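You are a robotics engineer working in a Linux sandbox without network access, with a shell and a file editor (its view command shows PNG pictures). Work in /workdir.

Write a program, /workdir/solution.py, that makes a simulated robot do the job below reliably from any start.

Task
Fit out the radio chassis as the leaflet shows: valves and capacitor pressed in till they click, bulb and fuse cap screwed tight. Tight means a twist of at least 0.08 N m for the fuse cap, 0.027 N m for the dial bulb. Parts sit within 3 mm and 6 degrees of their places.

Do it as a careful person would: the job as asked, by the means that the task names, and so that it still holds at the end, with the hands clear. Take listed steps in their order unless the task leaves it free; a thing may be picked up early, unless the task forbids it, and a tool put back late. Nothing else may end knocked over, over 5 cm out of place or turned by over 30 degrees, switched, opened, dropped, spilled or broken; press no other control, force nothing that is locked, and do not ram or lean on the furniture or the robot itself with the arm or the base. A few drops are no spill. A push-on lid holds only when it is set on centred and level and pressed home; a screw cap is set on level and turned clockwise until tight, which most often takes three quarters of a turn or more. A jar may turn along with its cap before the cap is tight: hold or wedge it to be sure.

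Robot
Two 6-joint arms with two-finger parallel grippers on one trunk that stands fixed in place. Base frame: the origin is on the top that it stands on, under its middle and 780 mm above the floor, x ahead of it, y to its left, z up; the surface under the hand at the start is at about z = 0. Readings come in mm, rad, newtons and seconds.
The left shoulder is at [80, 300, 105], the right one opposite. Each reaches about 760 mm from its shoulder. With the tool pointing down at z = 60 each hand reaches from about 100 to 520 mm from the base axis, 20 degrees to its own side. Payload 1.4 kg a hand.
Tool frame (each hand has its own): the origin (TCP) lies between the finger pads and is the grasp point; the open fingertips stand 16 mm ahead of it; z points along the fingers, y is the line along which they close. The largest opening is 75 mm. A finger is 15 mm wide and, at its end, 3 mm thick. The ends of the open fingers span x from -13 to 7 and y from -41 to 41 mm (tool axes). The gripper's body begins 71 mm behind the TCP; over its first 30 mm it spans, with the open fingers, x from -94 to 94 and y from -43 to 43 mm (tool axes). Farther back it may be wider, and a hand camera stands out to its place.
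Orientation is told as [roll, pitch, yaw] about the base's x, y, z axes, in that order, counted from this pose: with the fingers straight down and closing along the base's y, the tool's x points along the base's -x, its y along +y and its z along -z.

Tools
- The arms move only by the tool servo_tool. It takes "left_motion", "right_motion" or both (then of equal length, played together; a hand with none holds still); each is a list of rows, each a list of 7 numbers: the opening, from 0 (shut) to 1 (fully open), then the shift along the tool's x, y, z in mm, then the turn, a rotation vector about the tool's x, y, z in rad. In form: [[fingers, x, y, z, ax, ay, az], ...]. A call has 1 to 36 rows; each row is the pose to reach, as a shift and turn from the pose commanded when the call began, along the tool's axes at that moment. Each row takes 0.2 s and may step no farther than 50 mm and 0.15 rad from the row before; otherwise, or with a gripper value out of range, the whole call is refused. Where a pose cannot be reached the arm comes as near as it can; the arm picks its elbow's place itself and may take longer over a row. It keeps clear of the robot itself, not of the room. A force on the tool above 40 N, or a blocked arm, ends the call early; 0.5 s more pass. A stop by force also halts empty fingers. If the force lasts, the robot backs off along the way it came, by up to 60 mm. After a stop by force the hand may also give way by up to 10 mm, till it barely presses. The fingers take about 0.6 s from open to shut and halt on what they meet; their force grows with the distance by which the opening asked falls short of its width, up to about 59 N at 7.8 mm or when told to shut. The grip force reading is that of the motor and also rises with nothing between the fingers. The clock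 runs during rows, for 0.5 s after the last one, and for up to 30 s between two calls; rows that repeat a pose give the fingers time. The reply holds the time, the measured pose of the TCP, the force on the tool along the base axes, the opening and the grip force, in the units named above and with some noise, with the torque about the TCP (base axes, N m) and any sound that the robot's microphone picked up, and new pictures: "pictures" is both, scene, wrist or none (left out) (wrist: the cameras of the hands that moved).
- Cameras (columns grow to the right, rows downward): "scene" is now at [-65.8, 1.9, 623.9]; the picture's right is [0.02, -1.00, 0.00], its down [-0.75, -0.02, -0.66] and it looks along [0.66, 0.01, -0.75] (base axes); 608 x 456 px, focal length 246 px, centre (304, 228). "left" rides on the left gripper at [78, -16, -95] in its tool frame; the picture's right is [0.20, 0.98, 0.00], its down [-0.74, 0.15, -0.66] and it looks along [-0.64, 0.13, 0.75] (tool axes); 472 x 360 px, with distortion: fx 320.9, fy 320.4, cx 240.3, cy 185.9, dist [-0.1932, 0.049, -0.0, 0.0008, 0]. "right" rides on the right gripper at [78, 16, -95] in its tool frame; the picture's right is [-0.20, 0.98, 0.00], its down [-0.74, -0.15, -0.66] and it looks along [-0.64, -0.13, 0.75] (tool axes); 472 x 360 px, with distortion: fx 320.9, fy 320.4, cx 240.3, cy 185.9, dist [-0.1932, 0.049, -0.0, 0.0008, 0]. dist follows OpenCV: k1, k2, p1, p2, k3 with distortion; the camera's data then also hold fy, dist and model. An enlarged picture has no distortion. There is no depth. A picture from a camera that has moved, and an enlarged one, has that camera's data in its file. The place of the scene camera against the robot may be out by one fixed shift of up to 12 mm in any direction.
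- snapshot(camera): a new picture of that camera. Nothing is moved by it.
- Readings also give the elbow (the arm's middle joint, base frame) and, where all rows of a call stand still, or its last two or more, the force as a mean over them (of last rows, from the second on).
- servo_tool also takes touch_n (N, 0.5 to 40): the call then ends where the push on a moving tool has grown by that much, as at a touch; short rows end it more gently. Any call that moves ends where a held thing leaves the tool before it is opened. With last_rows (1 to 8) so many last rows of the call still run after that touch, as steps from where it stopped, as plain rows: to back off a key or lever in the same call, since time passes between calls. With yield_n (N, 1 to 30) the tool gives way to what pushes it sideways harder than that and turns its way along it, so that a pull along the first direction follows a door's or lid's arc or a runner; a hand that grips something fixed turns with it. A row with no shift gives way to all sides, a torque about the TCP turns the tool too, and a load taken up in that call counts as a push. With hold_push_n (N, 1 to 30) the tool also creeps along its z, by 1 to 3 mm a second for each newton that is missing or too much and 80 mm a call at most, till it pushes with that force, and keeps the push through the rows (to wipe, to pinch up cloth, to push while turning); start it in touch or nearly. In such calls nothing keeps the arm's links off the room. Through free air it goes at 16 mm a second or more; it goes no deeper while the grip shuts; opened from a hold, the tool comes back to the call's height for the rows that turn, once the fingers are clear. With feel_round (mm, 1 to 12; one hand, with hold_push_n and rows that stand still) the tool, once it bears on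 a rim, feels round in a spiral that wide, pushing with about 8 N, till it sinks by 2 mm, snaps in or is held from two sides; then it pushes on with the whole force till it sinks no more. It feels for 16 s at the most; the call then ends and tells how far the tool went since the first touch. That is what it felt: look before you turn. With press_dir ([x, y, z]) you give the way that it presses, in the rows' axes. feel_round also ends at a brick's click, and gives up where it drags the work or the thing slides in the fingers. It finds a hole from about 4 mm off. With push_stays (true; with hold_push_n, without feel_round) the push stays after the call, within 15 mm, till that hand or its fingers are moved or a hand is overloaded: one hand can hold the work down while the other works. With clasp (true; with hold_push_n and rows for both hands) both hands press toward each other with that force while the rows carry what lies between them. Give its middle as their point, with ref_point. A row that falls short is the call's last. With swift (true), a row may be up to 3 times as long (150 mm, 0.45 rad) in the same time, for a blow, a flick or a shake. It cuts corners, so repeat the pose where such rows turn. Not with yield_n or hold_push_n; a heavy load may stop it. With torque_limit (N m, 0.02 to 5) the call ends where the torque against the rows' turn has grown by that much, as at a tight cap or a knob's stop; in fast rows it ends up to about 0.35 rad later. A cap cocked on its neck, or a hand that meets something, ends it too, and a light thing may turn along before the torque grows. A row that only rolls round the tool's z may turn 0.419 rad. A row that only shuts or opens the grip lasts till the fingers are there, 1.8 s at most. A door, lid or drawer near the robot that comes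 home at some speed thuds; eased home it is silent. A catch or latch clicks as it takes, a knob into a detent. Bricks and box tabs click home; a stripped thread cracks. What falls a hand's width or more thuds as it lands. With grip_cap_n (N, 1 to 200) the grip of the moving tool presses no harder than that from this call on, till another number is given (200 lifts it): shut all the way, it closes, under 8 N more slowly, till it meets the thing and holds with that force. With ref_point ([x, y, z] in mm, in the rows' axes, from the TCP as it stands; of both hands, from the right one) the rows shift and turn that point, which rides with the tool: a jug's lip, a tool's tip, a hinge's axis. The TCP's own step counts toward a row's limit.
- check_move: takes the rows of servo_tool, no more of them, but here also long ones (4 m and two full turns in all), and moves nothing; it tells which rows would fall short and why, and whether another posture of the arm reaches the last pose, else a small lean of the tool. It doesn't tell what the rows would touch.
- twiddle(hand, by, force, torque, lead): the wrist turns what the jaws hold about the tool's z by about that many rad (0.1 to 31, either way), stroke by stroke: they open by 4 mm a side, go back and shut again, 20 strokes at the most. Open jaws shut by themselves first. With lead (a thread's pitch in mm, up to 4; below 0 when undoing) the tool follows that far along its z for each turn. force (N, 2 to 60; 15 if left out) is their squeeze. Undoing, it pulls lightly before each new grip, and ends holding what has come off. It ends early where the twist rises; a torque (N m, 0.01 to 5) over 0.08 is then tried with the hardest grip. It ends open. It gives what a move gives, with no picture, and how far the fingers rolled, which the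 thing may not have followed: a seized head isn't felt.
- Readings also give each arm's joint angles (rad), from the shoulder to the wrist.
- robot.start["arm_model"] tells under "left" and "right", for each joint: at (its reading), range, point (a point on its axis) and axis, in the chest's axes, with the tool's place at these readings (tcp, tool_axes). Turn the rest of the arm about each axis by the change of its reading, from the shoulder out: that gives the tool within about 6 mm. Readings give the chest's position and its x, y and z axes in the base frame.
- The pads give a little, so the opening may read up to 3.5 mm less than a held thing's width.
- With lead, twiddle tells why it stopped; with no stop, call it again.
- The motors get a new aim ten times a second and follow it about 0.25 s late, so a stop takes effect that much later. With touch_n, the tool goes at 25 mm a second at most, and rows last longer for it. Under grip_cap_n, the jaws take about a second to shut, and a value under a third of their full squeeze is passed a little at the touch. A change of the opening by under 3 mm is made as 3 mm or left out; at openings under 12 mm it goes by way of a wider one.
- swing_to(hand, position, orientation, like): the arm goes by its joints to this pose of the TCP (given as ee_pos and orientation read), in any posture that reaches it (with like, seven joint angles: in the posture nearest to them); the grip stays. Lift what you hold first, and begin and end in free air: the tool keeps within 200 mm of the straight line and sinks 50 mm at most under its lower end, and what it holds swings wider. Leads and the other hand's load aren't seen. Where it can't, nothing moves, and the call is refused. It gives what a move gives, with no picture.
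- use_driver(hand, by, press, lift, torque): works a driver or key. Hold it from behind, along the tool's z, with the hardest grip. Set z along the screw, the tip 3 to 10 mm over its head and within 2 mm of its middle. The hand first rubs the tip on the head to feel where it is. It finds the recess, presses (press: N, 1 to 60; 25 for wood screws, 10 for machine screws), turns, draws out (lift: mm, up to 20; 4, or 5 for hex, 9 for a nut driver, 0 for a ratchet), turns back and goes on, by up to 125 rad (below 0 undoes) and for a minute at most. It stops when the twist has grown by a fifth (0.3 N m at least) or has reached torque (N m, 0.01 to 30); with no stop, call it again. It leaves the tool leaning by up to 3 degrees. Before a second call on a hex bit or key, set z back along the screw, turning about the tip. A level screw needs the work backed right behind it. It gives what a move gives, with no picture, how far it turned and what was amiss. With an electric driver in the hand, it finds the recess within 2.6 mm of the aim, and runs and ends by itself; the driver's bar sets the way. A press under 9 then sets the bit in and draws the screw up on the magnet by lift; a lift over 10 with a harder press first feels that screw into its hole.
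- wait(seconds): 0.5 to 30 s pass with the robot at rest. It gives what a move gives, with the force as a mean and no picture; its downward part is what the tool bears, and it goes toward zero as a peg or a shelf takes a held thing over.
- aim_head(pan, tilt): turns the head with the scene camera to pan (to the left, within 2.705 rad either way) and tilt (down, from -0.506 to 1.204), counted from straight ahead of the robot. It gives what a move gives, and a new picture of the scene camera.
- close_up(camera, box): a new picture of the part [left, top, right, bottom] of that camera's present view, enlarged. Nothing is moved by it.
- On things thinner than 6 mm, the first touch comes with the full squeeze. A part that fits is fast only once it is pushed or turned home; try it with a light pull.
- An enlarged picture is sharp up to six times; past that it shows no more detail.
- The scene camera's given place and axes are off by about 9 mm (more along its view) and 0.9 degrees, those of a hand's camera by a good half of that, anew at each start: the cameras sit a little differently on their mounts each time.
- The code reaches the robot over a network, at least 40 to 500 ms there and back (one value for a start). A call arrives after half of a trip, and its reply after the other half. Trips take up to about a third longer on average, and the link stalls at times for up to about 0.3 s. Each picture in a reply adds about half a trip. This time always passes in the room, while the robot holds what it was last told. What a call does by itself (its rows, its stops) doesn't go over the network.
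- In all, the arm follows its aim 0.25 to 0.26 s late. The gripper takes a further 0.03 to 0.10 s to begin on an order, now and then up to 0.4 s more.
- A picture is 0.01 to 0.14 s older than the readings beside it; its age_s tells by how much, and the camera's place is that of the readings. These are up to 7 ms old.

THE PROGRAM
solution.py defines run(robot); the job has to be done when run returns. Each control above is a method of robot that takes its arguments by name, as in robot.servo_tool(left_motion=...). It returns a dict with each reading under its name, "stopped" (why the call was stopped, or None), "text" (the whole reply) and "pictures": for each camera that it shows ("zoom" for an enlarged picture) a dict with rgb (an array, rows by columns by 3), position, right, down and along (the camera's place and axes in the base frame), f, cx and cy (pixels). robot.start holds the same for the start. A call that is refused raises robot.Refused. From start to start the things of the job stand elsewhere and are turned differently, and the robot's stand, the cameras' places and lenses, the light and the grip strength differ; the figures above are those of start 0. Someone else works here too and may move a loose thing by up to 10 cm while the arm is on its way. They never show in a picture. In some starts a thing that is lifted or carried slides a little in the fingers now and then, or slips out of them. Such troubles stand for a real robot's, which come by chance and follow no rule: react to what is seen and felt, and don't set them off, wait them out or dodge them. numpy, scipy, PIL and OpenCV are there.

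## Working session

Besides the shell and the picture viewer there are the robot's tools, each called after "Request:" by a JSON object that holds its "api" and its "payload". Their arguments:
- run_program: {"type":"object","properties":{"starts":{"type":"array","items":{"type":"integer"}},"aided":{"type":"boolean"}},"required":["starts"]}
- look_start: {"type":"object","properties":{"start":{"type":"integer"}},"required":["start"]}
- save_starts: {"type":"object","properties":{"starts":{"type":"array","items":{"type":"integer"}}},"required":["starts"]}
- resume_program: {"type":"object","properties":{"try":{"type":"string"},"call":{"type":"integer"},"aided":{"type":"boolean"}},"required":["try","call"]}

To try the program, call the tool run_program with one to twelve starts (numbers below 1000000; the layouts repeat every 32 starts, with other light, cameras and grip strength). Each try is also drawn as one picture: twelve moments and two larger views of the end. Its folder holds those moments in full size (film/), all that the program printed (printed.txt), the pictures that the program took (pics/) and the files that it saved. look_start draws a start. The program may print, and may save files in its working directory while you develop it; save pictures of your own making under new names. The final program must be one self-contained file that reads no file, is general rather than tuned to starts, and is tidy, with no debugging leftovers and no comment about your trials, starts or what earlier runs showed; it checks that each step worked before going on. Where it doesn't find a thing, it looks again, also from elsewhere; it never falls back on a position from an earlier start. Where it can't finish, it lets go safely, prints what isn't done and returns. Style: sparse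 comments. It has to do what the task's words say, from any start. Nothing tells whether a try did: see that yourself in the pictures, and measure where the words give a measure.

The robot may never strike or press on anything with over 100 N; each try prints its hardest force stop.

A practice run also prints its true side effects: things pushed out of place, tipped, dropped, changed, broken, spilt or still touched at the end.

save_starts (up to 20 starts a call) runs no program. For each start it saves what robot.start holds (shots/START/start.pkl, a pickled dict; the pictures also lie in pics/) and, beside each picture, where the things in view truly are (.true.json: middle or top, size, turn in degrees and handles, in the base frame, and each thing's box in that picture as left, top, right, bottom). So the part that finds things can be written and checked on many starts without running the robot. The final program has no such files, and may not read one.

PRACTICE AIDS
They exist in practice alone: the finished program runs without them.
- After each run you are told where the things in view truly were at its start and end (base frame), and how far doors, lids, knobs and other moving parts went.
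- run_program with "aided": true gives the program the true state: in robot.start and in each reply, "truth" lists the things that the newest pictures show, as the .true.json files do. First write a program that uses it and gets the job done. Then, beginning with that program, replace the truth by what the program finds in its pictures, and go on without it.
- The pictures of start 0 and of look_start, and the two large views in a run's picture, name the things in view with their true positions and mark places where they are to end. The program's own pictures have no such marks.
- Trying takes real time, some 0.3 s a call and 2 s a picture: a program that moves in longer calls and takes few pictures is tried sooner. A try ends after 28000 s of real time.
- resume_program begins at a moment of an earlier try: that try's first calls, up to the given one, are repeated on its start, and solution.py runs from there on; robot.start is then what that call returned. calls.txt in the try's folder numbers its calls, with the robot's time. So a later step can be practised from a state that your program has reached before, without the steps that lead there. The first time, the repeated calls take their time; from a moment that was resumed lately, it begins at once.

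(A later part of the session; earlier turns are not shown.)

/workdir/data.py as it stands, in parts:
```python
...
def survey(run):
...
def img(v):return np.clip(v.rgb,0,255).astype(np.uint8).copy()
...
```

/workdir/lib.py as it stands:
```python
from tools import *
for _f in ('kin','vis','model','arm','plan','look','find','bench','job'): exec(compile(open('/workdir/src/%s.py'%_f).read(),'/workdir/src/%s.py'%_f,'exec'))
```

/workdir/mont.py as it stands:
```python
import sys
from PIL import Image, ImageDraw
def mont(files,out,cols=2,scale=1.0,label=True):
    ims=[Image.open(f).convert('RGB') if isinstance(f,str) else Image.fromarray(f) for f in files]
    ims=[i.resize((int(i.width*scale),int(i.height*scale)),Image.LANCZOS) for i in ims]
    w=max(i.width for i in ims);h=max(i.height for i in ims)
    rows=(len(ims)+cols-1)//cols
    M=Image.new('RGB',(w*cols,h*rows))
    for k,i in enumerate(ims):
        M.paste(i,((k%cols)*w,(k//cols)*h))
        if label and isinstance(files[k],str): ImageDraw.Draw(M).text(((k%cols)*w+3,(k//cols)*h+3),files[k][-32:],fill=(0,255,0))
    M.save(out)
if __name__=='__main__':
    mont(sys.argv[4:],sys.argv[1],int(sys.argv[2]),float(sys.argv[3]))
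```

```bash
cd /workdir && cat src_v3/job.py | sed -n 1,400p; echo ------; cat exp6.py; echo -----; cat exp7.py
```

```text
# ---------------------------------------------------------------- the job

STEPS = [(BULB, 'bulb'), (FUSE, 'fuse'), (CAP, 'fuse'), (LARGE, 'large valve'), (CAPACITOR, 'capacitor'), (RED, 'red valve')]
STEPS += [(kind, socket) for kind in (SMALL, CAN) for socket in ('left', 'middle', 'right')]
STEPS += [(COPPER, 'copper coil'), (SILVER, 'silver coil')]
# x, y, z, azimuth, lean and roll of the left tool for looks at the chassis
SIGHTING_POSES = [(-70, 90, 210, -0.6, 0.4, 0), (-100, 30, 180, 0, 0.3, 0), (-40, 120, 180, -1.2, 0.3, 0),
                  (-220, 110, 170, -0.4, 0.05, 0), (-210, -60, 170, -0.3, 0.3, 0.8), (-60, 260, 190, -1.4, 0.3, 0),
                  (-40, 90, 185, -0.6, 0.3, 0.9), (-60, 40, 180, -0.6, 0.35, -0.9), (-60, 30, 170, -0.6, 0.65, 0)]


class Bench:
    """The robot at its table, and what it knows of the things there."""

    def __init__(self, robot):
        self.robot = robot
        self.arms = [Arm(robot, 'left'), Arm(robot, 'right')]
        self.parts, self.clutter = [], []
        self.stand = self.eye = self.head = None

    def solids(self, *skip):
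        neck = Solid(self.stand @ shift([0, 0, 300]), [55, 300])
        return FIXTURES + self.clutter + [neck] + [p.kind.solid(p.T) for p in self.parts if p not in skip]

    def bodies(self, *skip):
        return [(p.kind.block, p.T) for p in self.parts if p not in skip]

    def cover(self, *skip):
        return [(block, np.eye(4)) for block in CHASSIS] + self.bodies(*skip)

    def scene(self, points):
        pic = self.head
        box = box_round(apply(inv(self.eye), points), pic['f'], (pic['cx'], pic['cy']), pic['rgb'].shape[1::-1])
        view = View(self.robot.close_up(camera='scene', box=box)['pictures']['zoom'])
        view.T = self.eye
        view.covers = [cover for arm in self.arms for cover in hand_covers(arm.T, arm.opening)]
        return view

    def go(self, arm, T, part=None, hold=None):
        other = self.arms[arm.side > 0]
        path = route(arm, arm.joints_for(T), self.solids(part) + other.solids(), part and (part.kind, hold))
        if not arm.follow(path):
            raise Trouble('the %s arm was stopped: %s' % (arm.hand, arm.reply['stopped']))

    def park(self, *arms):
        for arm in arms or self.arms:
            if np.linalg.norm(arm.T[:3, 3] - arm.rest[:3, 3]) > 40:
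                self.go(arm, arm.rest)

    def set_up(self):
        for arm in self.arms:
            arm.follow(arm.joints_for(np.array([pose(heading(0, 0.4), [380, arm.side * 300, 220]), arm.rest])))
        self.head = self.robot.aim_head(pan=0.0, tilt=0.9)['pictures']['scene']
        self.stand = self.find_chassis()
        self.eye = self.stand @ camera_pose(self.head)
        view = self.scene(corners([-130, -380, 0], [130, 380, 100]))
        turn_onto_chassis(view, 0.04)
        locate([view], [4, 3, 2, 1], (15, 0.05))
        self.eye = view.T
        self.sight_head((15, 0.05))
        for arm in self.arms:
            arm.stand = self.stand
        for arm in self.arms:
            self.calibrate(arm)
            self.park(arm)

    def sight_head(self, spread):
        views = [self.scene(corners([-80, y - 85, 54], [80, y + 85, 64])) for y in (-85, 85)]
        locate(views, [2, 1, 0.5, 0.5], spread, self.bodies())
        self.eye = views[0].T

    def calibrate(self, arm):
        views, s = [], arm.side
        for x, y, z, azimuth, lean, roll in SIGHTING_POSES:
            q = arm.joints_for(pose(heading(s * azimuth, lean, s * roll), [x, s * y + 0.3 * self.stand[1, 3], z]))
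            if arm.room(q) < 0.03:
                continue
            arm.follow([q])
            view = arm.look()
            if len(views) < 5:
                turn_onto_chassis(view, 0.05 if views else 0.15)
                view.covers = hand_covers(view.T @ inv(arm.lens), arm.opening)
            fit = locate([view], [5, 4, 3, 2, 1.5, 1, 0.6], (15, 0.05))
            self.note('sight', arm.hand, round(fit.score, 2), fit.count, twist_of(inv(view.tool @ arm.lens) @ view.T)[:3])
            if fit.score > 0.5:
                arm.add_sighting(view, fit.information)
                views.append(view)
        lens, views = arm.lens, views[-3:] + [arm.look((60, 90, 420, 340))]
        fit = Fit([(view, finger_edges(arm.opening)) for view in views], lambda x: [inv(lens @ shifted(x))] * len(views),
                  lambda x: x / np.repeat([3, 0.008], 3), np.zeros(6), [2, 1.5, 1, 0.6, 0.4])
        arm.finger_sighting = (inv(lens @ shifted(fit.x)), whitener(fit.information, 0.15, 0.001))
        arm.calibrate()


class Job(Bench):
    def confirm(self, arm, part):
        kind = part.kind
        view = arm.look_at(apply(part.T, corners(*kind.box)))
        lean = 0.01 if abs(part.T[2, 2]) > 0.8 else 0.05
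        fit = fit_part(kind, part.T, [view], np.r_[4, 4, 1.5, lean, lean, 0.1], [3, 2, 1, 0.6], self.cover(part))
        self.note('confirm', round(fit.score, 2), fit.x[:3], np.degrees(fit.x[3:]), draw=(view, kind, fit.T))
        part.T = fit.T

    def take(self, part, move):
        arm, kind, planned = move.arm, part.kind, part.T
        self.park(self.arms[arm.side > 0])
        arm.grip = min(1, (grip_width(kind, move.hold) + 12) / FULL)
        self.go(arm, move.pick @ shift([0, 0, -50]))
        self.confirm(arm, part)
        pick = part.T @ inv(planned) @ move.pick
        arm.glide(pick @ shift([0, 0, -40]), pick @ shift([0, 0, -10]))
        arm.glide(pick, step=5)
        self.note('at', arm.T[:3, 3] - pick[:3, 3], arm=arm)
        arm.open_to(0, 1, grip_cap_n=kind.squeeze)
        hold = inv(arm.T) @ part.T
        arm.glide(shift(30 * UP) @ arm.T)
        return self.in_hand(arm, kind, hold)

    def in_hand(self, arm, kind, hold):
        view = arm.look_at(apply(arm.T @ hold, corners(*kind.box)))
        fit = fit_part(kind, view.tool @ hold, [view], np.repeat([2, 0.05], 3), [2, 1.5, 1, 0.5])
        self.note('in hand', round(fit.score, 2), fit.x[:3], np.degrees(fit.x[3:]), arm=arm, draw=(view, kind, fit.T))
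        return inv(view.tool) @ fit.T

    def let_go(self, arm, part, hold):
        part.T = arm.T @ hold
        arm.open_to(grip_width(part.kind, hold) + 8, 3)
        arm.glide(arm.T @ shift([0, 0, -30]), shift(15 * UP) @ arm.T @ shift([0, 0, -45]))

    def set_down(self, arm, part, hold, goal, put):
        kind = part.kind

        def above(height):
            now, wanted = put @ hold @ kind.middle, goal @ kind.middle
            return shift(wanted[:3, 3] + height * UP) @ turn_to(now[:3, 2], wanted[:3, 2]) @ shift(-now[:3, 3]) @ put

        self.go(arm, above(30), part, hold)
        hold = self.in_hand(arm, kind, hold)
        arm.glide(above(12))
        arm.glide(above(3), step=4)
        arm.push(1.5, 5)
        self.note('down', (arm.T @ hold)[:3, 3] - goal[:3, 3], (arm.T @ hold)[:3, 2], arm=arm)
        self.let_go(arm, part, hold)
        part.T = shift((part.middle - (goal @ kind.middle)[:3, 3]) * [1, 1, 0]) @ goal
------

OFFS=[(1.2,0),(-1.2,.6),(0,-1.2),(-1.8,-1)]
class Job6(Aided):
    def measure(self,tag):
        A,kind,H,p=self.A,self.kind,self.H,self.p
        v=A.look();z=A.look_at(apply(A.T@H,corners([-22,-22,-12],[22,22,kind.length])))
        f=locate([v,z],[2,1.5,1,.5],(3,.01),self.bodies(p)+[(kind.block,A.T@H)]);tool=v.T@inv(A.lens)
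        for w in (v,z):w.covers=hand_covers(tool,A.opening)
        g=fit_part(kind,tool@H,[z],np.r_[1.5,1.5,1.5,[.04]*3],[1.5,1,.5]);H2=inv(tool)@g.T
        self.note(tag,round(f.score,2),'tool err',tool[:3,3]-A.T[:3,3],'part',round(g.score,2),'slid',H2[:3,3]-H[:3,3],'%.1f deg'%np.degrees(angle_between(H2[:3,2],H[:3,2])),'FOOT',g.T[:3,3]-self.seat[:3,3],g.T[:2,2],draw=(z,kind,g.T))
        self.H=H2
        if tag=='high':A.add_sighting(v,f.information)
        else:self.fix=A.T@inv(tool)
    def fetch(self,p,name):
        kind=p.kind;seat=shift([*SOCKETS[name][:2],PLATE+.7]);rim=SOCKETS[name][4]-.7
        goal=shift(16*UP)@seat if kind is CAP else seat
        for hop in range(4):
            plan=Plan(self.arms,p,goal,self.solids(p));m=plan.first_move(p.level-1)
            A=m.arm;self.note(kind.name,A.hand,'level',m.level,'cost %.1f tilt %.0f'%(m.cost,np.degrees(np.arctan2(-m.hold[0,2],-m.hold[2,2]))))
            H=self.take(p,m);p.level,to,put=plan.best_put(A,H,range(m.level,3))
            if p.level==0:break
            self.set_down(A,p,H,to,put);self.note('stood',self.true(kind,to))
        self.A,self.H,self.put,self.seat,self.rim,self.p,self.kind,self.fix=A,H,put,seat,rim,p,kind,np.eye(4)
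        self.go(A,self.goal({CAP:37}.get(kind,rim)+14),p,H);self.measure('high')
        A.glide(self.goal(rim+9));self.measure('hover')
    def goal(self,z,off=(0,0)):
        X=self.put@self.H;return self.fix@shift(self.seat[:3,3]+[off[0],off[1],z])@turn_to(X[:3,2],UP)@shift(-X[:3,3])@self.put
    def foot(self):
        return (inv(self.fix)@self.A.T@self.H)[:3,3]-self.seat[:3,3]
    def attempt(self,method,off):
        A,rim,kind=self.A,self.rim,self.kind;t0=A.reply['time_s']
        A.glide(self.goal(rim+9,off));A.glide(self.goal(rim+1.5,off),step=3);f0=self.foot();T=A.T;down=A.row_axis(-UP);note=''
        if method=='feel':
            A.send([[A.grip,0,0,0,0,0,0]]*2,hold_push_n=6,press_dir=down,feel_round=2.5)
        if method in('spiral','posspiral'):
            if method=='posspiral':A.trace(T,[shift(-z*UP)@T for z in (2,4,6,7)])
            else:A.push(2,3)
            for k,(r0,r1) in enumerate([(1,2.5),(2.5,4),(4,5.5)]):
                if self.foot()[2]<rim-2:break
                T=A.T;a=np.arange(1,21)*np.pi/4;r=np.r_[np.linspace(r0,r1,17),r1*.6,r1*.3,0]
                A.trace(T,[shift([x,y,0])@T for x,y in zip(r*np.cos(a),r*np.sin(a))],**(dict(hold_push_n=2,press_dir=down) if method=='spiral' else {}));note='calls %d'%(k+1)
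        if method=='tilt':
            d=unit(T[:3,1]*[1,1,0])
            if kind.square:d=unit(d+np.cross(UP,d))
            hollow=-1 if kind in(CAP,CAN) else 1;r=kind.radius*(1.4 if kind.square else 1);c=(T@self.H)[:3,3]+r*d
            def at(along,z,th):return shift(c+along*d*hollow+z*UP)@pose(rot(np.cross(UP,d)*th),[0,0,0])@shift(-c)@T
            th=.07
            A.trace(T,[at(-1,1,th/2),at(-3.5,1,th),at(-3.5,-2,th),at(-3.5,-5,th),at(-3.5,-7,th),at(-1,-7,th),at(2,-7,th),at(4,-7,th),at(4,-7,th),at(4,-7,.6*th),at(3.5,-7,.3*th),at(3,-7.5,0),at(2,-8,-.2*th),at(0,-9,0),at(0,-9,0)])
        f1=self.foot();ok=f1[2]<rim-1.8
        self.note('TRY',method,off,'IN ' if ok else 'OUT','from',f0,'to',f1,note,'t=%.0f'%(A.reply['time_s']-t0),self.true(kind,self.seat),arm=A)
        return ok
    def out(self):
        A=self.A;A.glide(shift((self.rim+11-self.foot()[2])*UP)@A.T,step=4);self.measure('out')
    def trials(self,methods,offs=OFFS):
        for method in methods:
            for off in offs:self.attempt(method,off);self.out()
    def enter(self):
        for m in('spiral','feel','tilt','feel'):
            if self.attempt(m,(0,0)):return True
            self.out()
    def sink(self,force=3):
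        A=self.A
        for k in range(3):
            T=A.T;a=np.arange(1,13)*np.pi/3;r=np.r_[[2.5]*10,1,0]
            A.trace(T,[shift([x,y,0])@T for x,y in zip(r*np.cos(a),r*np.sin(a))],hold_push_n=force*(k+1),press_dir=A.row_axis(-UP));self.note('sink',self.foot(),self.true(self.kind,self.seat),arm=A)
            if self.kind in(CAP,BULB):break
        A.push(1,6)
    def leave(self):
        self.let_go(self.A,self.p,self.H);self.p.socket=1;self.note('left',self.true(self.kind,self.seat))
    def strokes(self,plan):
        A,kind,seat,p=self.A,self.kind,self.seat,self.p;w=2*kind.radius
        z=self.foot()[2];X=shift(z*UP)@seat;S=self.solids(p);best=None
        for tilt in(0,10,20,30):
            H=hold_of(kind.grips[0],tilt,6);spins=np.radians(np.arange(-180,180,5));Ts=X@about(2,spins)@inv(H)
            c=cost_of(A,[(Ts,w+9)],S)
            for n in(24,18,12,9,6):
                for i in range(len(c)):
                    cc=c[np.arange(i,i+n+1)%len(c)].max()+6/n*4+tilt*.02
                    if best is None or cc<best[0]:best=(cc,tilt,n,Ts[np.arange(i,i+n+1)%len(c)],H)
        cc,tilt,n,Ts,H=best;self.note('strokes cost %.1f tilt %d deg %d'%(cc,tilt,n*5),A.joints_for(Ts[[0,-1]]).ravel())
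        A.open_to(w+9,3);self.note('opened',self.true(kind,seat));A.glide(A.T@shift([0,0,-25]));A.follow([A.joints_for(Ts[-1]@shift([0,0,-25]))])
        v=A.look();f=locate([v],[2,1.5,1,.6],(3,.01),self.bodies(p)+[(kind.block,X)]);A.add_sighting(v,f.information)
        A.glide(Ts[-1]);A.glide(Ts[-1]);k=0
        for force,limit,count in plan:
            for _ in range(count):
                A.open_to(0,1,grip_cap_n=force);T=A.T;c=X[:3,3];o=A.opening;g=A.reading('gripper_force')
                A.trace(T,[shift(c-min(j,3)*UP)@about(2,-np.radians(5*j))@shift(-c)@T for j in range(1,n+1)],torque_limit=limit);st=A.reply['stopped']
                turned=np.degrees(twist_of(A.T@inv(T))[5]);dz=A.T[2,3]-T[2,3];k+=1
                self.note('stroke %d grip %d/%.0f open %.1f limit %.3f turned %.0f dz %.1f'%(k,force,g,o,limit,turned,dz),self.true(kind,seat),arm=A)
                A.open_to(w+9,1)
                now=int(np.clip(n+turned/5,0,n));A.follow(A.joints_for(Ts[now:]),step=20);A.glide(Ts[-1])
                if st and k>3:break
        A.glide(A.T@shift([0,0,-35]));p.T=X;p.socket=1;self.note('end',self.true(kind,seat))
def run(robot):
    robot=Spy(robot);J=Job6(robot)
    try:
        J.set_up();J.truth();P=lambda k:min([p for p in J.parts if p.kind is k and not p.socket],key=lambda p:np.linalg.norm(p.T[:2,3]-[0,-200]))
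        key=P(FUSE).T[:2,3];near=lambda *a:np.linalg.norm(key-a)<5
        if near(-114,-186):
            J.fetch(P(FUSE),'fuse');J.trials(['feel','spiral','posspiral','tilt']);J.enter();J.sink();J.leave()
        if near(-99,-216):
            J.fetch(P(COPPER),'copper coil');J.trials(['spiral','posspiral','tilt','feel']);J.enter();J.sink();J.leave()
        if near(-93,-209):
            J.fetch(P(CAN),'right');J.trials(['spiral','posspiral','tilt','feel']);J.enter();J.sink();J.leave()
        if near(-98,-198):
            J.fetch(P(FUSE),'fuse');J.enter();J.sink();J.leave();J.fetch(P(CAP),'fuse');J.enter();J.sink()
            J.strokes([(15,.05,14),(25,.1,2),(30,.2,2),(50,.4,2),(200,1.,3)])
        if near(-68,-194):
            J.fetch(P(BULB),'bulb');J.enter();J.sink(2);J.strokes([(8,.02,14),(10,.04,2),(15,.08,2),(30,.2,2),(200,.5,3)])
    except Exception: open('notes.txt','a').write(_tb.format_exc())
    finally: robot.save()
-----

def run(robot):
    robot=Spy(robot);J=Bench(robot)
    try:
        J.set_up();J.note('stand',J.stand[:3,3],twist_of(J.stand)[5],keep=dict(stand=J.stand,eye=J.eye))
        import types
        def spy(f,tag):
            def g(*a,**k):
                v=f(*a,**k);J.note(tag,keep=dict(T=v.T,tool=getattr(v,'tool',None),covers=[T for _,T in v.covers],arms=[(A.cal,A.mount,A.q) for A in J.arms]));return v
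            return g
        J.scene=spy(J.scene,'scene')
        for A in J.arms:A.look=spy(A.look,A.hand)
        J.overview()
        for x in(-140,90):
            for y in(-380,-230,230,380):J.scene(corners([x-70,y-90,0],[x+70,y+90,60]))
        J.scene(corners([-220,-130,0],[-90,130,60]))
        J.hand_views()
        J.robot.extra.append((0,'sightings',[A.sightings for A in J.arms]))
    except Exception: open('notes.txt','a').write(_tb.format_exc())
    finally: robot.save()
```

View /workdir/tmp/a.png

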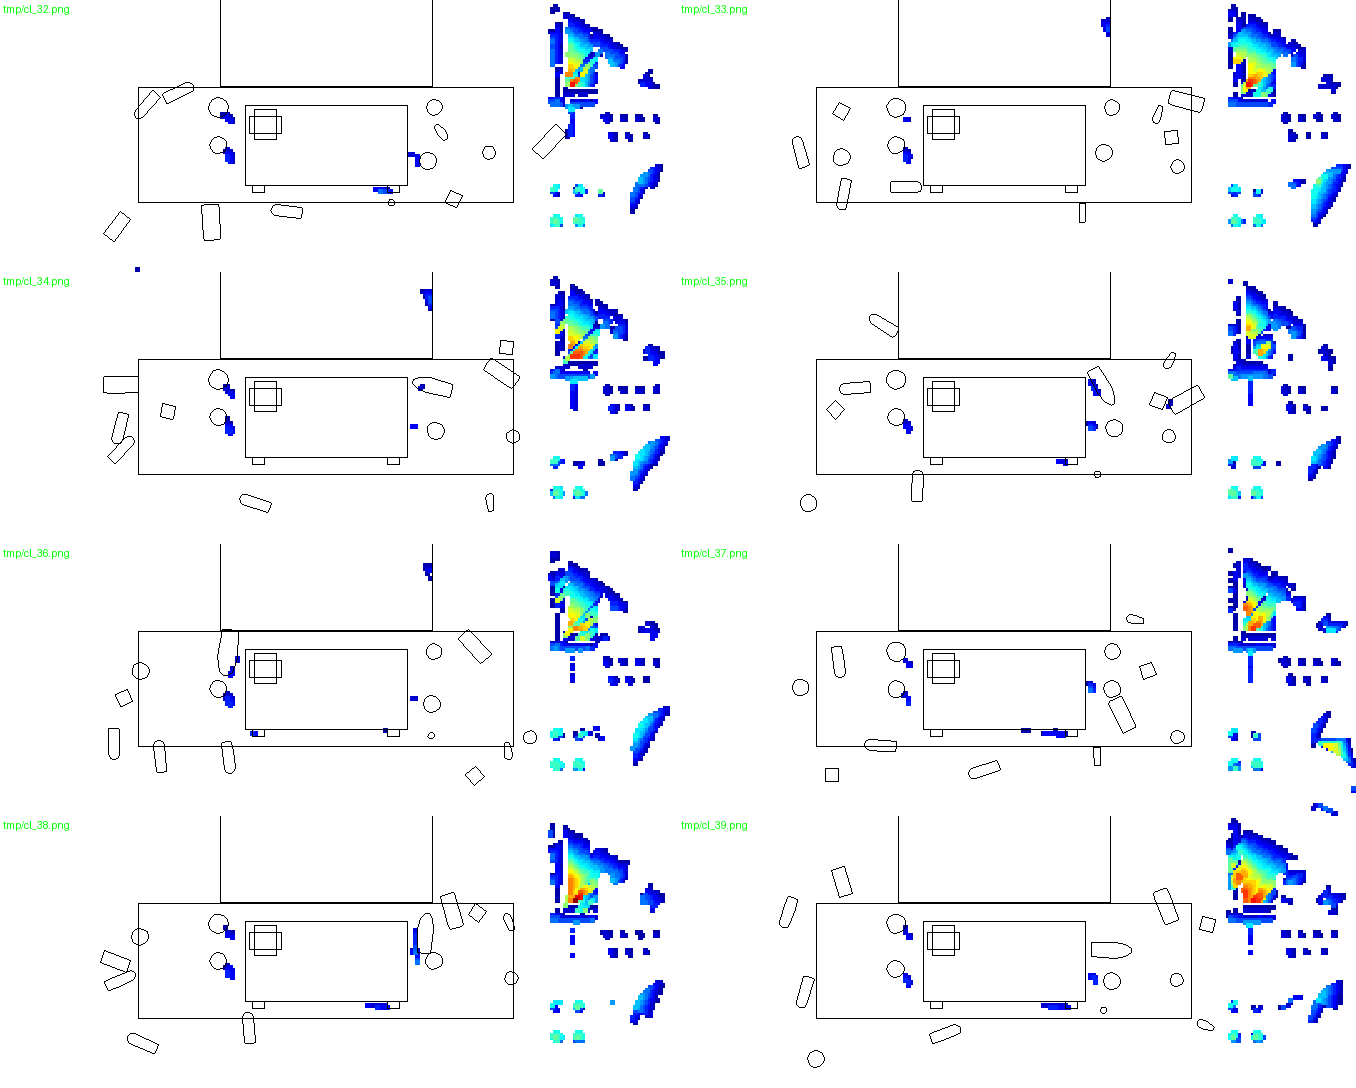

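```bash
cd /workdir && ls runs/010_start34 runs/010_start34/pics | head -80; cat tools.py layouts.py src/aid.py n.sh py; cat runs/010_start34/printed.txt | head -60
```

```text
runs/010_start34:
calls.txt
extra.pkl
film
film.png
found.pkl
gt.pkl
log.pkl
notes.txt
pics
printed.txt
solution.py

runs/010_start34/pics:
000_left.json
000_left.png
000_right.json
000_right.png
000_scene.json
000_scene.png
004_scene.json
004_scene.png
005_zoom.json
005_zoom.png
006_zoom.json
006_zoom.png
007_zoom.json
007_zoom.png
010_zoom.json
010_zoom.png
012_zoom.json
012_zoom.png
015_zoom.json
015_zoom.png
017_zoom.json
017_zoom.png
020_zoom.json
020_zoom.png
023_zoom.json
023_zoom.png
025_zoom.json
025_zoom.png
026_zoom.json
026_zoom.png
031_zoom.json
031_zoom.png
033_zoom.json
033_zoom.png
036_zoom.json
036_zoom.png
038_zoom.json
038_zoom.png
041_zoom.json
041_zoom.png
043_zoom.json
043_zoom.png
046_zoom.json
046_zoom.png
048_zoom.json
048_zoom.png
049_zoom.json
049_zoom.png
052_zoom.json
052_zoom.png
053_zoom.json
053_zoom.png
054_zoom.json
054_zoom.png
056_zoom.json
056_zoom.png
057_zoom.json
057_zoom.png
058_zoom.json
058_zoom.png
059_zoom.json
059_zoom.png
060_zoom.json
060_zoom.png
061_zoom.json
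061_zoom.png
import pickle,glob,json,os,sys
import numpy as np,cv2
from PIL import Image
from mont import mont
np.set_printoptions(precision=2,suppress=True,linewidth=200)
def load(run):
    """list of dicts for each picture: name, kw, reply, note, pic, state (last reply with readings)"""
    if not os.path.isdir(run): run='runs/'+run
    log=pickle.load(open(run+'/log.pkl','rb'))
    files=sorted(glob.glob(run+'/pics/*.png'),key=lambda f:(int(os.path.basename(f).split('_')[0]),f))
    groups={}
    for f in files: groups.setdefault(int(os.path.basename(f).split('_')[0]),[]).append(f)
    groups=[groups[k] for k in sorted(groups)]
    out=[];g=0;state=None
    for i,(name,kw,r,note) in enumerate(log):
        if 'left_ee_pos' in r: state=r
        if r['pictures']:
            for f in groups[g]:
                c=os.path.basename(f)[:-4].split('_')[1]
                out.append(dict(i=i,name=name,kw=kw,reply=r,note=note,cam=kw.get('camera',c),file=f,meta=r['pictures'][c],state=state))
            g+=1
    return log,out
def pic(e):
    return dict(e['meta'],rgb=np.array(Image.open(e['file']).convert('RGB')))
from lib import *
NAMES={'dial bulb':BULB,'fuse cartridge':FUSE,'blue capacitor':CAPACITOR,**{k.name:k for k in KINDS}}
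def layout(s,rng):
    th={}
    for f in glob.glob('shots/%d/pics/*.true.json'%s):
        j=json.load(open(f));j=j if isinstance(j,list) else j.get('things',j)
        for o in j: th[(o['name'],tuple(o['centre']))]=o
    cy=[o['centre'][1] for o in th.values() if o['name']=='radio chassis'][0];W=shift([-390,-cy,0])
    class R: start=pickle.load(open('shots/%d/start.pkl'%s,'rb'))
    arms=[Arm(R,'left'),Arm(R,'right')]
    for A in arms:A.stand=W
    parts=[]
    for o in th.values():
        if o['name'] not in NAMES:continue
        k=NAMES[o['name']];c=apply(W,o['centre']);y=np.radians(o['yaw']);t=np.radians(o['tilt'])
        if o['tilt']<20:T=shift(c)@about(2,y)@inv(k.middle)
        else:
            if abs(o['tilt']-90)>6: y=np.pi*(t<1.57)+rng.uniform(-.5,.5)-np.pi   # across the board's front edge
            else: y=y+np.pi/2*rng.choice([-1,1])
            T=shift(c)@about(2,y)@about(1,t)@inv(k.middle)
        parts.append((k,T))
    return arms,parts,W
CLUTTER=[box_solid([-165,-620,0],[-75,-445,52]),box_solid([70,-556,0],[270,-440,85]),box_solid([0,-495,0],[70,-475,14])]


CLUTTER=[box_solid([-165,-620,0],[-75,-445,52]),box_solid([70,-556,0],[270,-440,85]),box_solid([0,-495,0],[70,-475,14])]
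class Aided(Job):
    def find_chassis(self):
        return shift([-390,-[o['centre'][1] for o in self.robot.start['truth'] if o['name']=='radio chassis'][0],0])
    def truth(self):
        things={};self.clutter=CLUTTER
        for l in self.robot.log:
            for o in l[2].get('truth') or []:
                if o['name'] in TRUE_NAMES and not any(n==o['name'] and np.linalg.norm(np.subtract(c,o['centre']))<12 for n,c in things):things[o['name'],tuple(o['centre'])]=o
        for o in things.values():
            kind=TRUE_NAMES[o['name']];c=apply(self.stand,o['centre'])-[.5,0,0]
            if o['tilt']<20: Ts=[shift(c)@about(2,a)@inv(kind.middle) for a in (np.arange(0,1.57,.15) if kind.square else [0])]
            else: Ts=[shift(c)@about(2,a)@about(1,np.radians(o['tilt']))@inv(kind.middle) for a in np.arange(0,6.28,.13)]
            v=self.scene(c+corners([-50]*3,[50]*3))
            def sc(T):
                P,tt=kind.contour(apply(inv(T),v.T[:3,3]),2);uv=v.project(apply(T,P));return v.edge_support(uv,v.project(apply(T,P+.1*tt))-uv,5).mean()
            Ts=sorted(Ts,key=sc)[-3:]
            if o['tilt']>=20 and abs(o['tilt']-90)<3: Ts+=[T@kind.middle@about(1,np.pi)@inv(kind.middle) for T in Ts[-1:]]
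            f=max((fit_part(kind,T,[v],np.r_[4,4,1.5,[.02 if o['tilt']<20 else .1]*2,.2],[3,2,1,.6]) for T in Ts),key=lambda f:f.score)
            self.parts.append(Part(kind,f.T));self.note('truth',kind.name,round(f.score,2),f.x[:3],f.T[:3,2],draw=(v,kind,f.T))
    def true(self,kind,seat):
        self.scene(apply(seat,corners([-25,-25,0],[25,25,kind.length+10])));c=apply(inv(self.stand),seat[:3,3])
        return [((np.array(o['centre'])-c-[0,0,kind.length/2]).round(1).tolist(),o['yaw'],o.get('tilt')) for o in self.robot.log[-1][2].get('truth') or [] if TRUE_NAMES.get(o['name']) is kind and np.hypot(*(o['centre']-c)[:2])<30]
#!/bin/sh
# n.sh run pattern : notes of a run
grep -E "${2:-.}" runs/$1/notes.txt | sed -e 's/stopped in row //' -e 's/ (right hand)//' -e 's/ (left hand)//' -e 's/  */ /g' | cut -c1-${W:-230}
#!/bin/sh
cd /workdir; OMP_NUM_THREADS=1 OPENBLAS_NUM_THREADS=1 PYTHONPATH=/workdir:$PYTHONPATH exec python3 "$@"
```

View /workdir/start0/pics/000_scene.png

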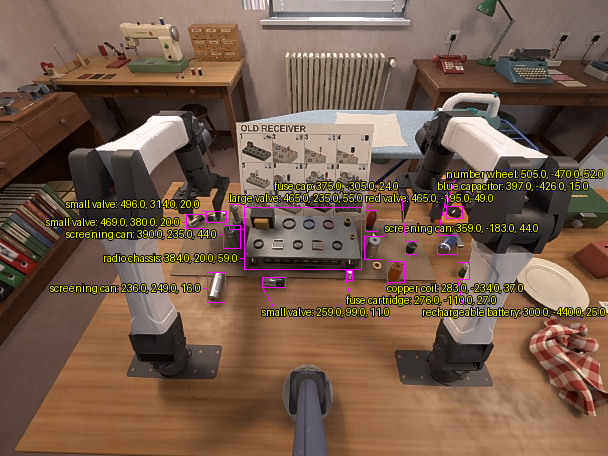

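```bash
cd /workdir && ./py mont.py tmp/b.png 2 1.0 runs/010_start34/pics/052_zoom.png runs/010_start34/pics/053_zoom.png runs/010_start38/pics/05[2-3]_zoom.png; ls runs/010_start34/pics | tail -50 | tr '\n' ' '; cat runs/010_start34/printed.txt | tail -5 | cut -c1-1500
```

```text
054_zoom.json 054_zoom.png 056_zoom.json 056_zoom.png 057_zoom.json 057_zoom.png 058_zoom.json 058_zoom.png 059_zoom.json 059_zoom.png 060_zoom.json 060_zoom.png 061_zoom.json 061_zoom.png 062_zoom.json 062_zoom.png 063_zoom.json 063_zoom.png 066_zoom.json 066_zoom.png 068_zoom.json 068_zoom.png 071_zoom.json 071_zoom.png 073_zoom.json 073_zoom.png 076_zoom.json 076_zoom.png 078_zoom.json 078_zoom.png 081_zoom.json 081_zoom.png 083_zoom.json 083_zoom.png 090_zoom.json 090_zoom.png 095_zoom.json 095_zoom.png 098_zoom.json 098_zoom.png 100_zoom.json 100_zoom.png 102_zoom.json 102_zoom.png 105_zoom.json 105_zoom.png 107_zoom.json 107_zoom.png 109_zoom.json 109_zoom.png Traceback (most recent call last):
  File "/workdir/mont.py", line 14, in <module>
    mont(sys.argv[4:],sys.argv[1],int(sys.argv[2]),float(sys.argv[3]))
    ~~~~^^^^^^^^^^^^^^^^^^^^^^^^^^^^^^^^^^^^^^^^^^^^^^^^^^^^^^^^^^^^^^
  File "/workdir/mont.py", line 4, in mont
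    ims=[Image.open(f).convert('RGB') if isinstance(f,str) else Image.fromarray(f) for f in files]
         ~~~~~~~~~~^^^
    fp = builtins.open(filename, "rb")
FileNotFoundError: [Errno 2] No such file or directory: 'runs/010_start38/pics/05[2-3]_zoom.png'
```

```bash
cd /workdir && cat > tmp/v.py <<'E'
from data import *
ims=[]
for run in ['010_start34','010_start33']:
    ov,hi,hand,truth=survey(run)
    ims+=[img(v) for v in ov]
mont(ims,'tmp/b.png',2,1.0)
E
./py tmp/v.py
```

```text
(no output)
```

View /workdir/tmp/b.png

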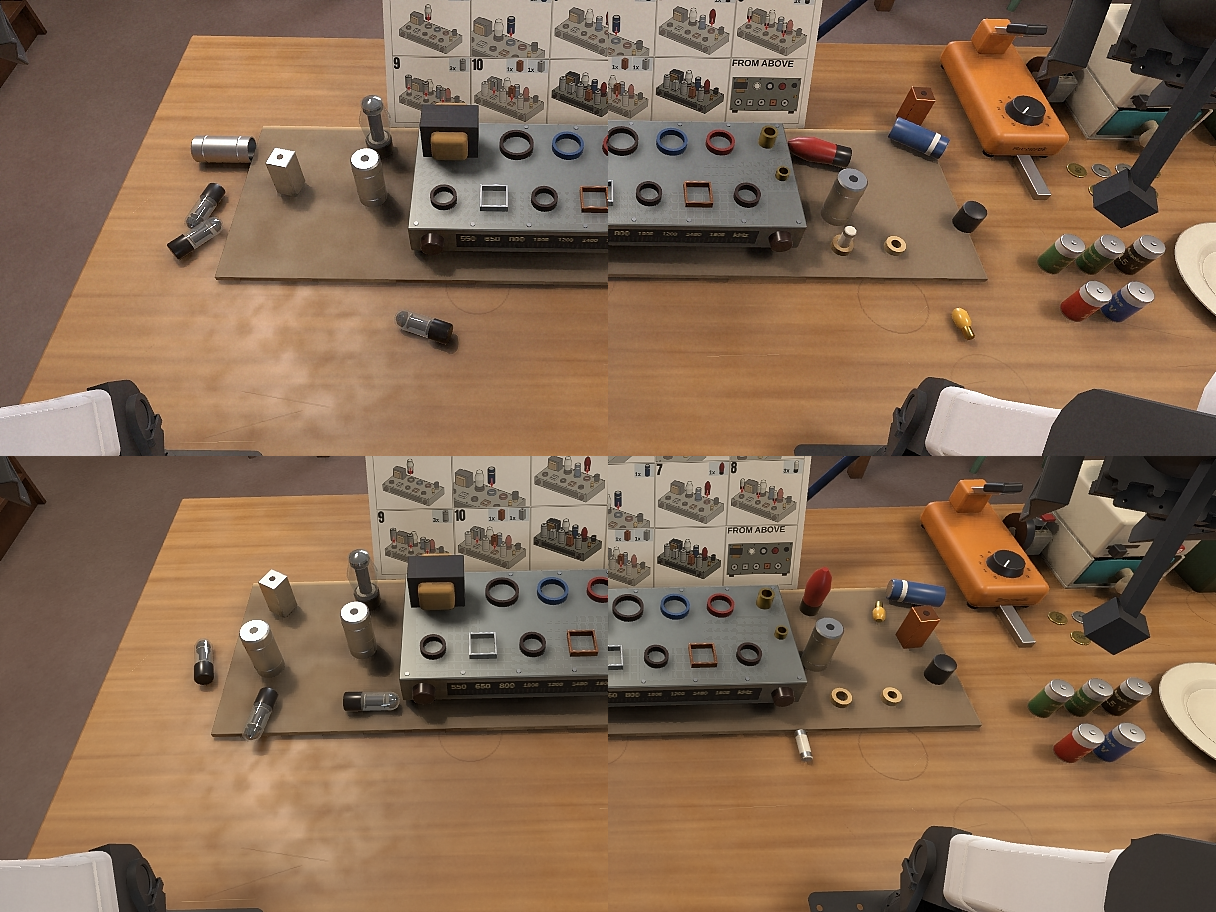

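```bash
cd /workdir && ls runs; for r in runs/009_*; do if grep -q stroke $r/notes.txt; then echo == $r; W=210 ./n.sh ${r#runs/} 'TRY|hover|high|sink|stroke|opened|left \[|end|in hand|level|stood|down|confirm|Error'; fi; done
```

```text
002_start0
003_start0
004_start0
004_start4
005_start0
005_start2
006_start0
006_start4
006_start9
007_start0
007_start8
008_start13
008_start3
009_start13
009_start3
009_start4
009_start7
009_start8
010_start32
010_start33
010_start34
010_start35
010_start36
010_start37
010_start38
010_start39
== runs/009_start13
56 bulb right level 1 cost 9.5 tilt 70
58 confirm 0.85 [-3.68 1.19 1.19] [ 0.08 -0.41 0.44]
63 in hand 0.83 [ 0.23 -2.36 1.5 ] [-0.14 0.66 0.25] | F [0.3, -0.4, -2.4] M [-0.04, -0.04, 0.02] o 14.7 g 21 
66 in hand 0.9 [-0.5 -0.04 -0.21] [0.44 0.7 0. ] | F [-1.3, 0.0, -0.8] M [0.01, 0.0, 0.02] o 14.7 g 21 
69 down [1.17 1.03 0.72] [-0.01 -0.01 1. ] | F [0.6, 0.0, 2.9] M [-0.11, 0.05, 0.07] o 14.7 g 21 
72 stood [([1.0, 3.0, 0.2], -153.0, 0)]
72 bulb right level 0 cost 1.2 tilt 20
74 confirm 0.89 [-0.44 0.43 0.36] [-0.01 0.08 -0. ]
79 in hand 0.96 [-0.41 0.82 1.33] [-0.15 0.43 -0. ] | F [-1.2, -0.9, -2.3] M [0.01, -0.03, -0.01] o 14.5 g 21 
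82 high 0.74 tool err [ 0.81 0.93 -0.08] part 0.9 slid [-0.25 -0.08 0.3 ] 0.6 deg FOOT [ 0.95 0.64 23.68] [-0.02 -0.01]
85 hover 0.73 tool err [ 0.57 0.64 -0.36] part 0.93 slid [-0.16 -0.03 0.17] 0.2 deg FOOT [ 1.67 0.76 18.69] [-0.01 -0.01]
90 TRY spiral (0, 0) IN from [-1.51 -0.4 10.53] to [-0.76 0.69 4.42] calls 1 t=9 [([-0.4, 1.0, 5.5], -169.0, 0)] | F [-3.4, -2.5, 2.1] M [0.0, -0.01, 0.01] o 14.5 g 21 
92 sink [-0.44 0.49 4.52] [([-0.4, 1.0, 5.5], -170.0, 0)] | F [-4.3, -3.2, 0.5] M [0.06, -0.04, -0.06] o 14.5 g 21 
93 strokes cost 1.5 tilt 0 deg 120 [ 0.5 0.42 1.46 1.26 -0.01 1.72 0.64 0.64 1.12 1.38 -0.01 -0.24]
95 opened [([-0.4, 1.0, 5.5], -170.0, 0)]
103 stroke 1 grip 8/7 open 15.0 limit 0.020 turned -120 dz -1.5 [([-0.4, 1.0, 4.5], 69.0, 0)] | F [5.8, 1.3, 4.1] M [-0.11, 0.04, 0.07] o 15.0 g 8 
110 stroke 2 grip 8/7 open 15.0 limit 0.020 turned -119 dz -1.5 [([-0.4, 1.0, 3.5], -48.0, 0)] | F [3.3, 1.6, 5.4] M [-0.1, 0.0, 0.05] o 15.0 g 7 
117 stroke 3 grip 8/6 open 15.0 limit 0.020 turned -119 dz -1.2 [([-0.4, 1.0, 3.5], -167.0, 0)] | F [-0.7, 0.0, 2.4] M [-0.01, -0.12, 0.06] o 15.0 g 7 
124 stroke 4 grip 8/7 open 15.0 limit 0.020 turned -120 dz -1.4 [([-0.4, 1.0, 2.5], 72.0, 0)] | F [4.7, 3.1, 4.9] M [-0.08, 0.02, 0.04] o 15.0 g 7 
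131 stroke 5 grip 8/7 open 15.0 limit 0.020 turned -119 dz -1.5 [([-0.4, 1.0, 2.5], -45.0, 0)] | F [-6.5, -2.0, 0.2] M [0.0, -0.02, 0.06] o 15.2 g 8 
138 stroke 6 grip 8/6 open 15.0 limit 0.020 turned -120 dz -1.2 [([-0.4, 1.0, 1.5], -166.0, 0)] | F [6.2, 3.1, 5.2] M [-0.15, 0.04, 0.06] o 15.2 g 7 
145 stroke 7 grip 8/12 open 14.5 limit 0.020 turned -119 dz -1.2 [([-0.4, 1.0, 0.5], 76.0, 0)] | F [5.3, 3.6, 6.6] M [-0.2, 0.09, 0.05] o 14.5 g 12 
152 stroke 8 grip 8/7 open 15.0 limit 0.020 turned -119 dz -1.8 [([-0.4, 1.0, 0.5], -44.0, 0)] | F [4.6, 2.9, 6.3] M [-0.12, 0.07, 0.06] o 15.0 g 7 
159 stroke 9 grip 8/9 open 14.7 limit 0.020 turned -120 dz -1.4 [([-0.4, 1.0, -0.5], -164.0, 0)] | F [3.6, 1.5, 6.2] M [-0.13, 0.09, 0.09] o 14.7 g 9 
166 stroke 10 grip 8/7 open 15.0 limit 0.020 turned -14 dz -0.5 [([-0.4, 1.0, -0.5], -178.0, 0)] | F [-0.5, -0.6, 0.0] M [-0.05, 0.01, -0.07] o 15.0 g 7 4: the torque grew by the amount asked 
172 stroke 11 grip 10/13 open 14.5 limit 0.040 turned -7 dz 0.0 [([-0.4, 1.0, -0.5], 179.0, 0)] | F [1.3, 0.8, 2.1] M [-0.01, -0.06, -0.06] o 14.5 g 13 3: the torque grew by the amount asked 
178 stroke 12 grip 15/11 open 14.7 limit 0.080 turned -9 dz -0.3 [([-0.4, 1.0, -0.5], 178.0, 0)] | F [3.3, 2.9, 2.8] M [-0.04, 0.07, -0.02] o 14.7 g 12 3: the torque grew by the amount asked 
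184 stroke 13 grip 30/30 open 14.5 limit 0.200 turned -10 dz -0.2 [([-0.4, 1.0, -0.5], 177.0, 0)] | F [0.8, 0.6, 0.1] M [-0.04, 0.03, 0.0] o 14.5 g 29 3: the torque grew by the amount asked 
190 stroke 14 grip 200/55 open 14.0 limit 0.500 turned -117 dz -1.6 [([-0.4, 1.0, -0.5], 176.0, 1)] | F [5.9, 3.5, 5.9] M [-0.14, 0.13, 0.37] o 14.3 g 55 
197 stroke 15 grip 200/55 open 14.0 limit 0.500 turned -118 dz -1.7 [([-0.4, 1.0, -0.5], 176.0, 0)] | F [1.0, 0.1, 4.1] M [-0.12, 0.02, 0.38] o 14.3 g 55 
204 stroke 16 grip 200/55 open 14.0 limit 0.500 turned -118 dz -1.3 [([-0.4, 1.0, -0.5], 176.0, 0)] | F [-3.6, -1.6, -0.4] M [-0.09, 0.02, 0.4] o 14.3 g 55 
210 end [([-0.4, 1.0, -0.5], 177.0, 0)]
== runs/009_start7
58 fuse right level 0 cost 2.8 tilt 20
60 confirm 0.8 [ 0.13 1.22 -0.34] [ 0.35 -0.03 0. ]
65 in hand 0.76 [0.09 0.36 0.15] [-0.06 -0.44 0. ] | F [0.9, -0.5, -2.9] M [0.02, -0.01, 0.02] o 11.5 g 58 
68 high 0.89 tool err [0.42 0.91 0.65] part 0.78 slid [-0.24 0.02 0.35] 0.5 deg FOOT [ 1.42 1.39 34.19] [-0.01 -0.01]
71 hover 0.87 tool err [ 0.35 -0.15 -0.51] part 0.78 slid [-0.09 0.11 0.1 ] 0.4 deg FOOT [-1.16 -0.1 28. ] [ 0. -0.01]
77 TRY spiral (0, 0) IN from [-0.69 -0.38 21.12] to [ 1.48 1.04 13.85] calls 2 t=13 [([0.3, 0.9, 15.5], -21.0, 1)] | F [2.2, 0.9, 2.8] M [-0.02, 0.0, -0.01] o 11.5 g 58 
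79 sink [ 1.36 1.01 10.88] [([-0.7, 0.9, 12.5], -21.0, 1)] | F [-1.7, -0.6, 4.0] M [0.03, -0.06, 0.03] o 11.5 g 58 
81 sink [1.31 1.26 6.68] [([-0.7, 0.9, 9.5], -21.0, 1)] | F [1.8, -0.9, 9.5] M [-0.01, 0.0, -0.01] o 11.5 g 58 
83 sink [1.21 1.14 2.2 ] [([-0.7, 0.9, 5.5], -21.0, 0)] | F [-2.2, -1.3, 9.2] M [0.01, -0.06, 0.02] o 11.5 g 58 
87 left [([-0.7, 0.9, 5.5], -21.0, 1)]
87 fuse cap right level 0 cost 0.5 tilt 20
89 confirm 0.88 [ 1.44 -0.38 0.57] [ 0.11 -0.08 0. ]
94 in hand 0.8 [0.43 0.2 0.59] [ 1.15 2.85 -0.02] | F [-2.3, 0.5, -2.4] M [-0.02, -0.04, 0.03] o 26.0 g 58 
97 high 0.87 tool err [ 0.44 -0.65 0.25] part 0.73 slid [-0.2 0.03 0.32] 0.8 deg FOOT [ 0.03 -0.04 51.87] [-0.01 -0.02]
100 hover 0.85 tool err [ 0.6 -0.89 -0.38] part 0.81 slid [-0.42 -0.12 0.37] 2.2 deg FOOT [ 0.18 -1.46 27.72] [-0.04 -0. ]
105 TRY spiral (0, 0) IN from [-1.21 -0.39 19.68] to [ 1.11 0.42 14.02] calls 1 t=9 [([-1.7, -0.1, 17.5], 45.0, 0)] | F [1.9, 0.7, 4.4] M [-0.35, 0.11, 0.03] o 25.2 g 58 
107 sink [ 1.52 -0.1 13.83] [([-1.7, -0.1, 17.5], 45.0, 0)] | F [-5.8, -2.6, -0.1] M [-0.02, -0.04, 0.0] o 25.2 g 58 
108 strokes cost 1.9 tilt 10 deg 120 [ 0.42 0.6 1.16 1.3 0.14 1.03 0.47 0.6 1.16 1.29 -0.15 -1. ]
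110 opened [([-1.7, -0.1, 17.5], 45.0, 0)]
118 stroke 1 grip 15/14 open 26.0 limit 0.050 turned -119 dz -1.4 [([-1.7, -0.1, 16.5], -76.0, 0)] | F [-7.2, -3.9, 0.6] M [-0.02, 0.01, 0.07] o 25.8 g 13 
125 stroke 2 grip 15/11 open 26.0 limit 0.050 turned -119 dz -1.7 [([-1.7, -0.1, 16.5], 164.0, 0)] | F [-8.0, -3.8, -0.5] M [0.02, -0.2, 0.08] o 26.0 g 10 
132 stroke 3 grip 15/11 open 26.3 limit 0.050 turned -119 dz -1.6 [([-1.7, -0.1, 15.5], 44.0, 0)] | F [-6.8, -3.2, -0.4] M [-0.02, -0.05, 0.07] o 26.0 g 10 
139 stroke 4 grip 15/16 open 26.0 limit 0.050 turned -119 dz -0.9 [([-1.7, -0.1, 14.5], -76.0, 0)] | F [1.6, 2.1, 3.3] M [-0.09, 0.08, 0.09] o 25.8 g 15 
146 stroke 5 grip 15/13 open 26.0 limit 0.050 turned -119 dz -1.1 [([-1.7, -0.1, 14.5], 165.0, 0)] | F [4.2, 1.3, 5.6] M [-0.01, 0.0, 0.04] o 26.0 g 12 
153 stroke 6 grip 15/16 open 26.0 limit 0.050 turned -119 dz -1.2 [([-1.7, -0.1, 13.5], 45.0, 0)] | F [-4.0, -3.4, 0.8] M [0.01, 0.09, 0.11] o 26.0 g 16 
160 stroke 7 grip 15/12 open 26.3 limit 0.050 turned -119 dz -1.4 [([-1.7, -0.1, 12.5], -75.0, 0)] | F [1.6, 1.2, 3.7] M [0.06, -0.18, 0.07] o 26.0 g 12 
167 stroke 8 grip 15/12 open 26.3 limit 0.050 turned -119 dz -1.4 [([-1.7, -0.1, 12.5], 167.0, 0)] | F [-4.5, -1.6, 1.2] M [0.09, -0.08, 0.05] o 26.3 g 12 
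174 stroke 9 grip 15/15 open 26.3 limit 0.050 turned -101 dz -0.7 [([-1.7, -0.1, 11.5], 66.0, 0)] | F [-0.5, 0.3, -0.5] M [-0.06, 0.02, -0.05] o 26.0 g 16 21: the torque grew by the amount asked 
181 stroke 10 grip 25/22 open 26.0 limit 0.100 turned -14 dz -0.3 [([-1.7, -0.1, 11.5], 52.0, 0)] | F [-4.0, -2.4, -0.4] M [-0.03, 0.03, -0.11] o 25.8 g 21 4: the torque grew by the amount asked 
187 stroke 11 grip 30/26 open 26.3 limit 0.200 turned -9 dz -0.0 [([-1.7, -0.1, 11.5], 46.0, 0)] | F [-2.4, -1.5, 0.2] M [-0.08, -0.05, -0.11] o 26.3 g 26 3: the torque grew by the amount asked 
193 stroke 12 grip 50/46 open 25.8 limit 0.400 turned -2 dz -0.4 [([-1.7, -0.1, 11.5], 47.0, 0)] | F [1.5, 1.2, 0.6] M [-0.15, -0.13, -0.12] o 25.8 g 46 3: the torque grew by the amount asked 
199 stroke 13 grip 200/58 open 25.8 limit 1.000 turned -57 dz -0.2 [([-1.7, -0.1, 11.5], 46.0, 0)] | F [4.0, 2.3, 2.8] M [-0.07, -0.01, 0.13] o 25.5 g 58 14: the torque grew by the amount asked 
204 end [([-1.7, 0.9, 11.5], 46.0, 0)]
```

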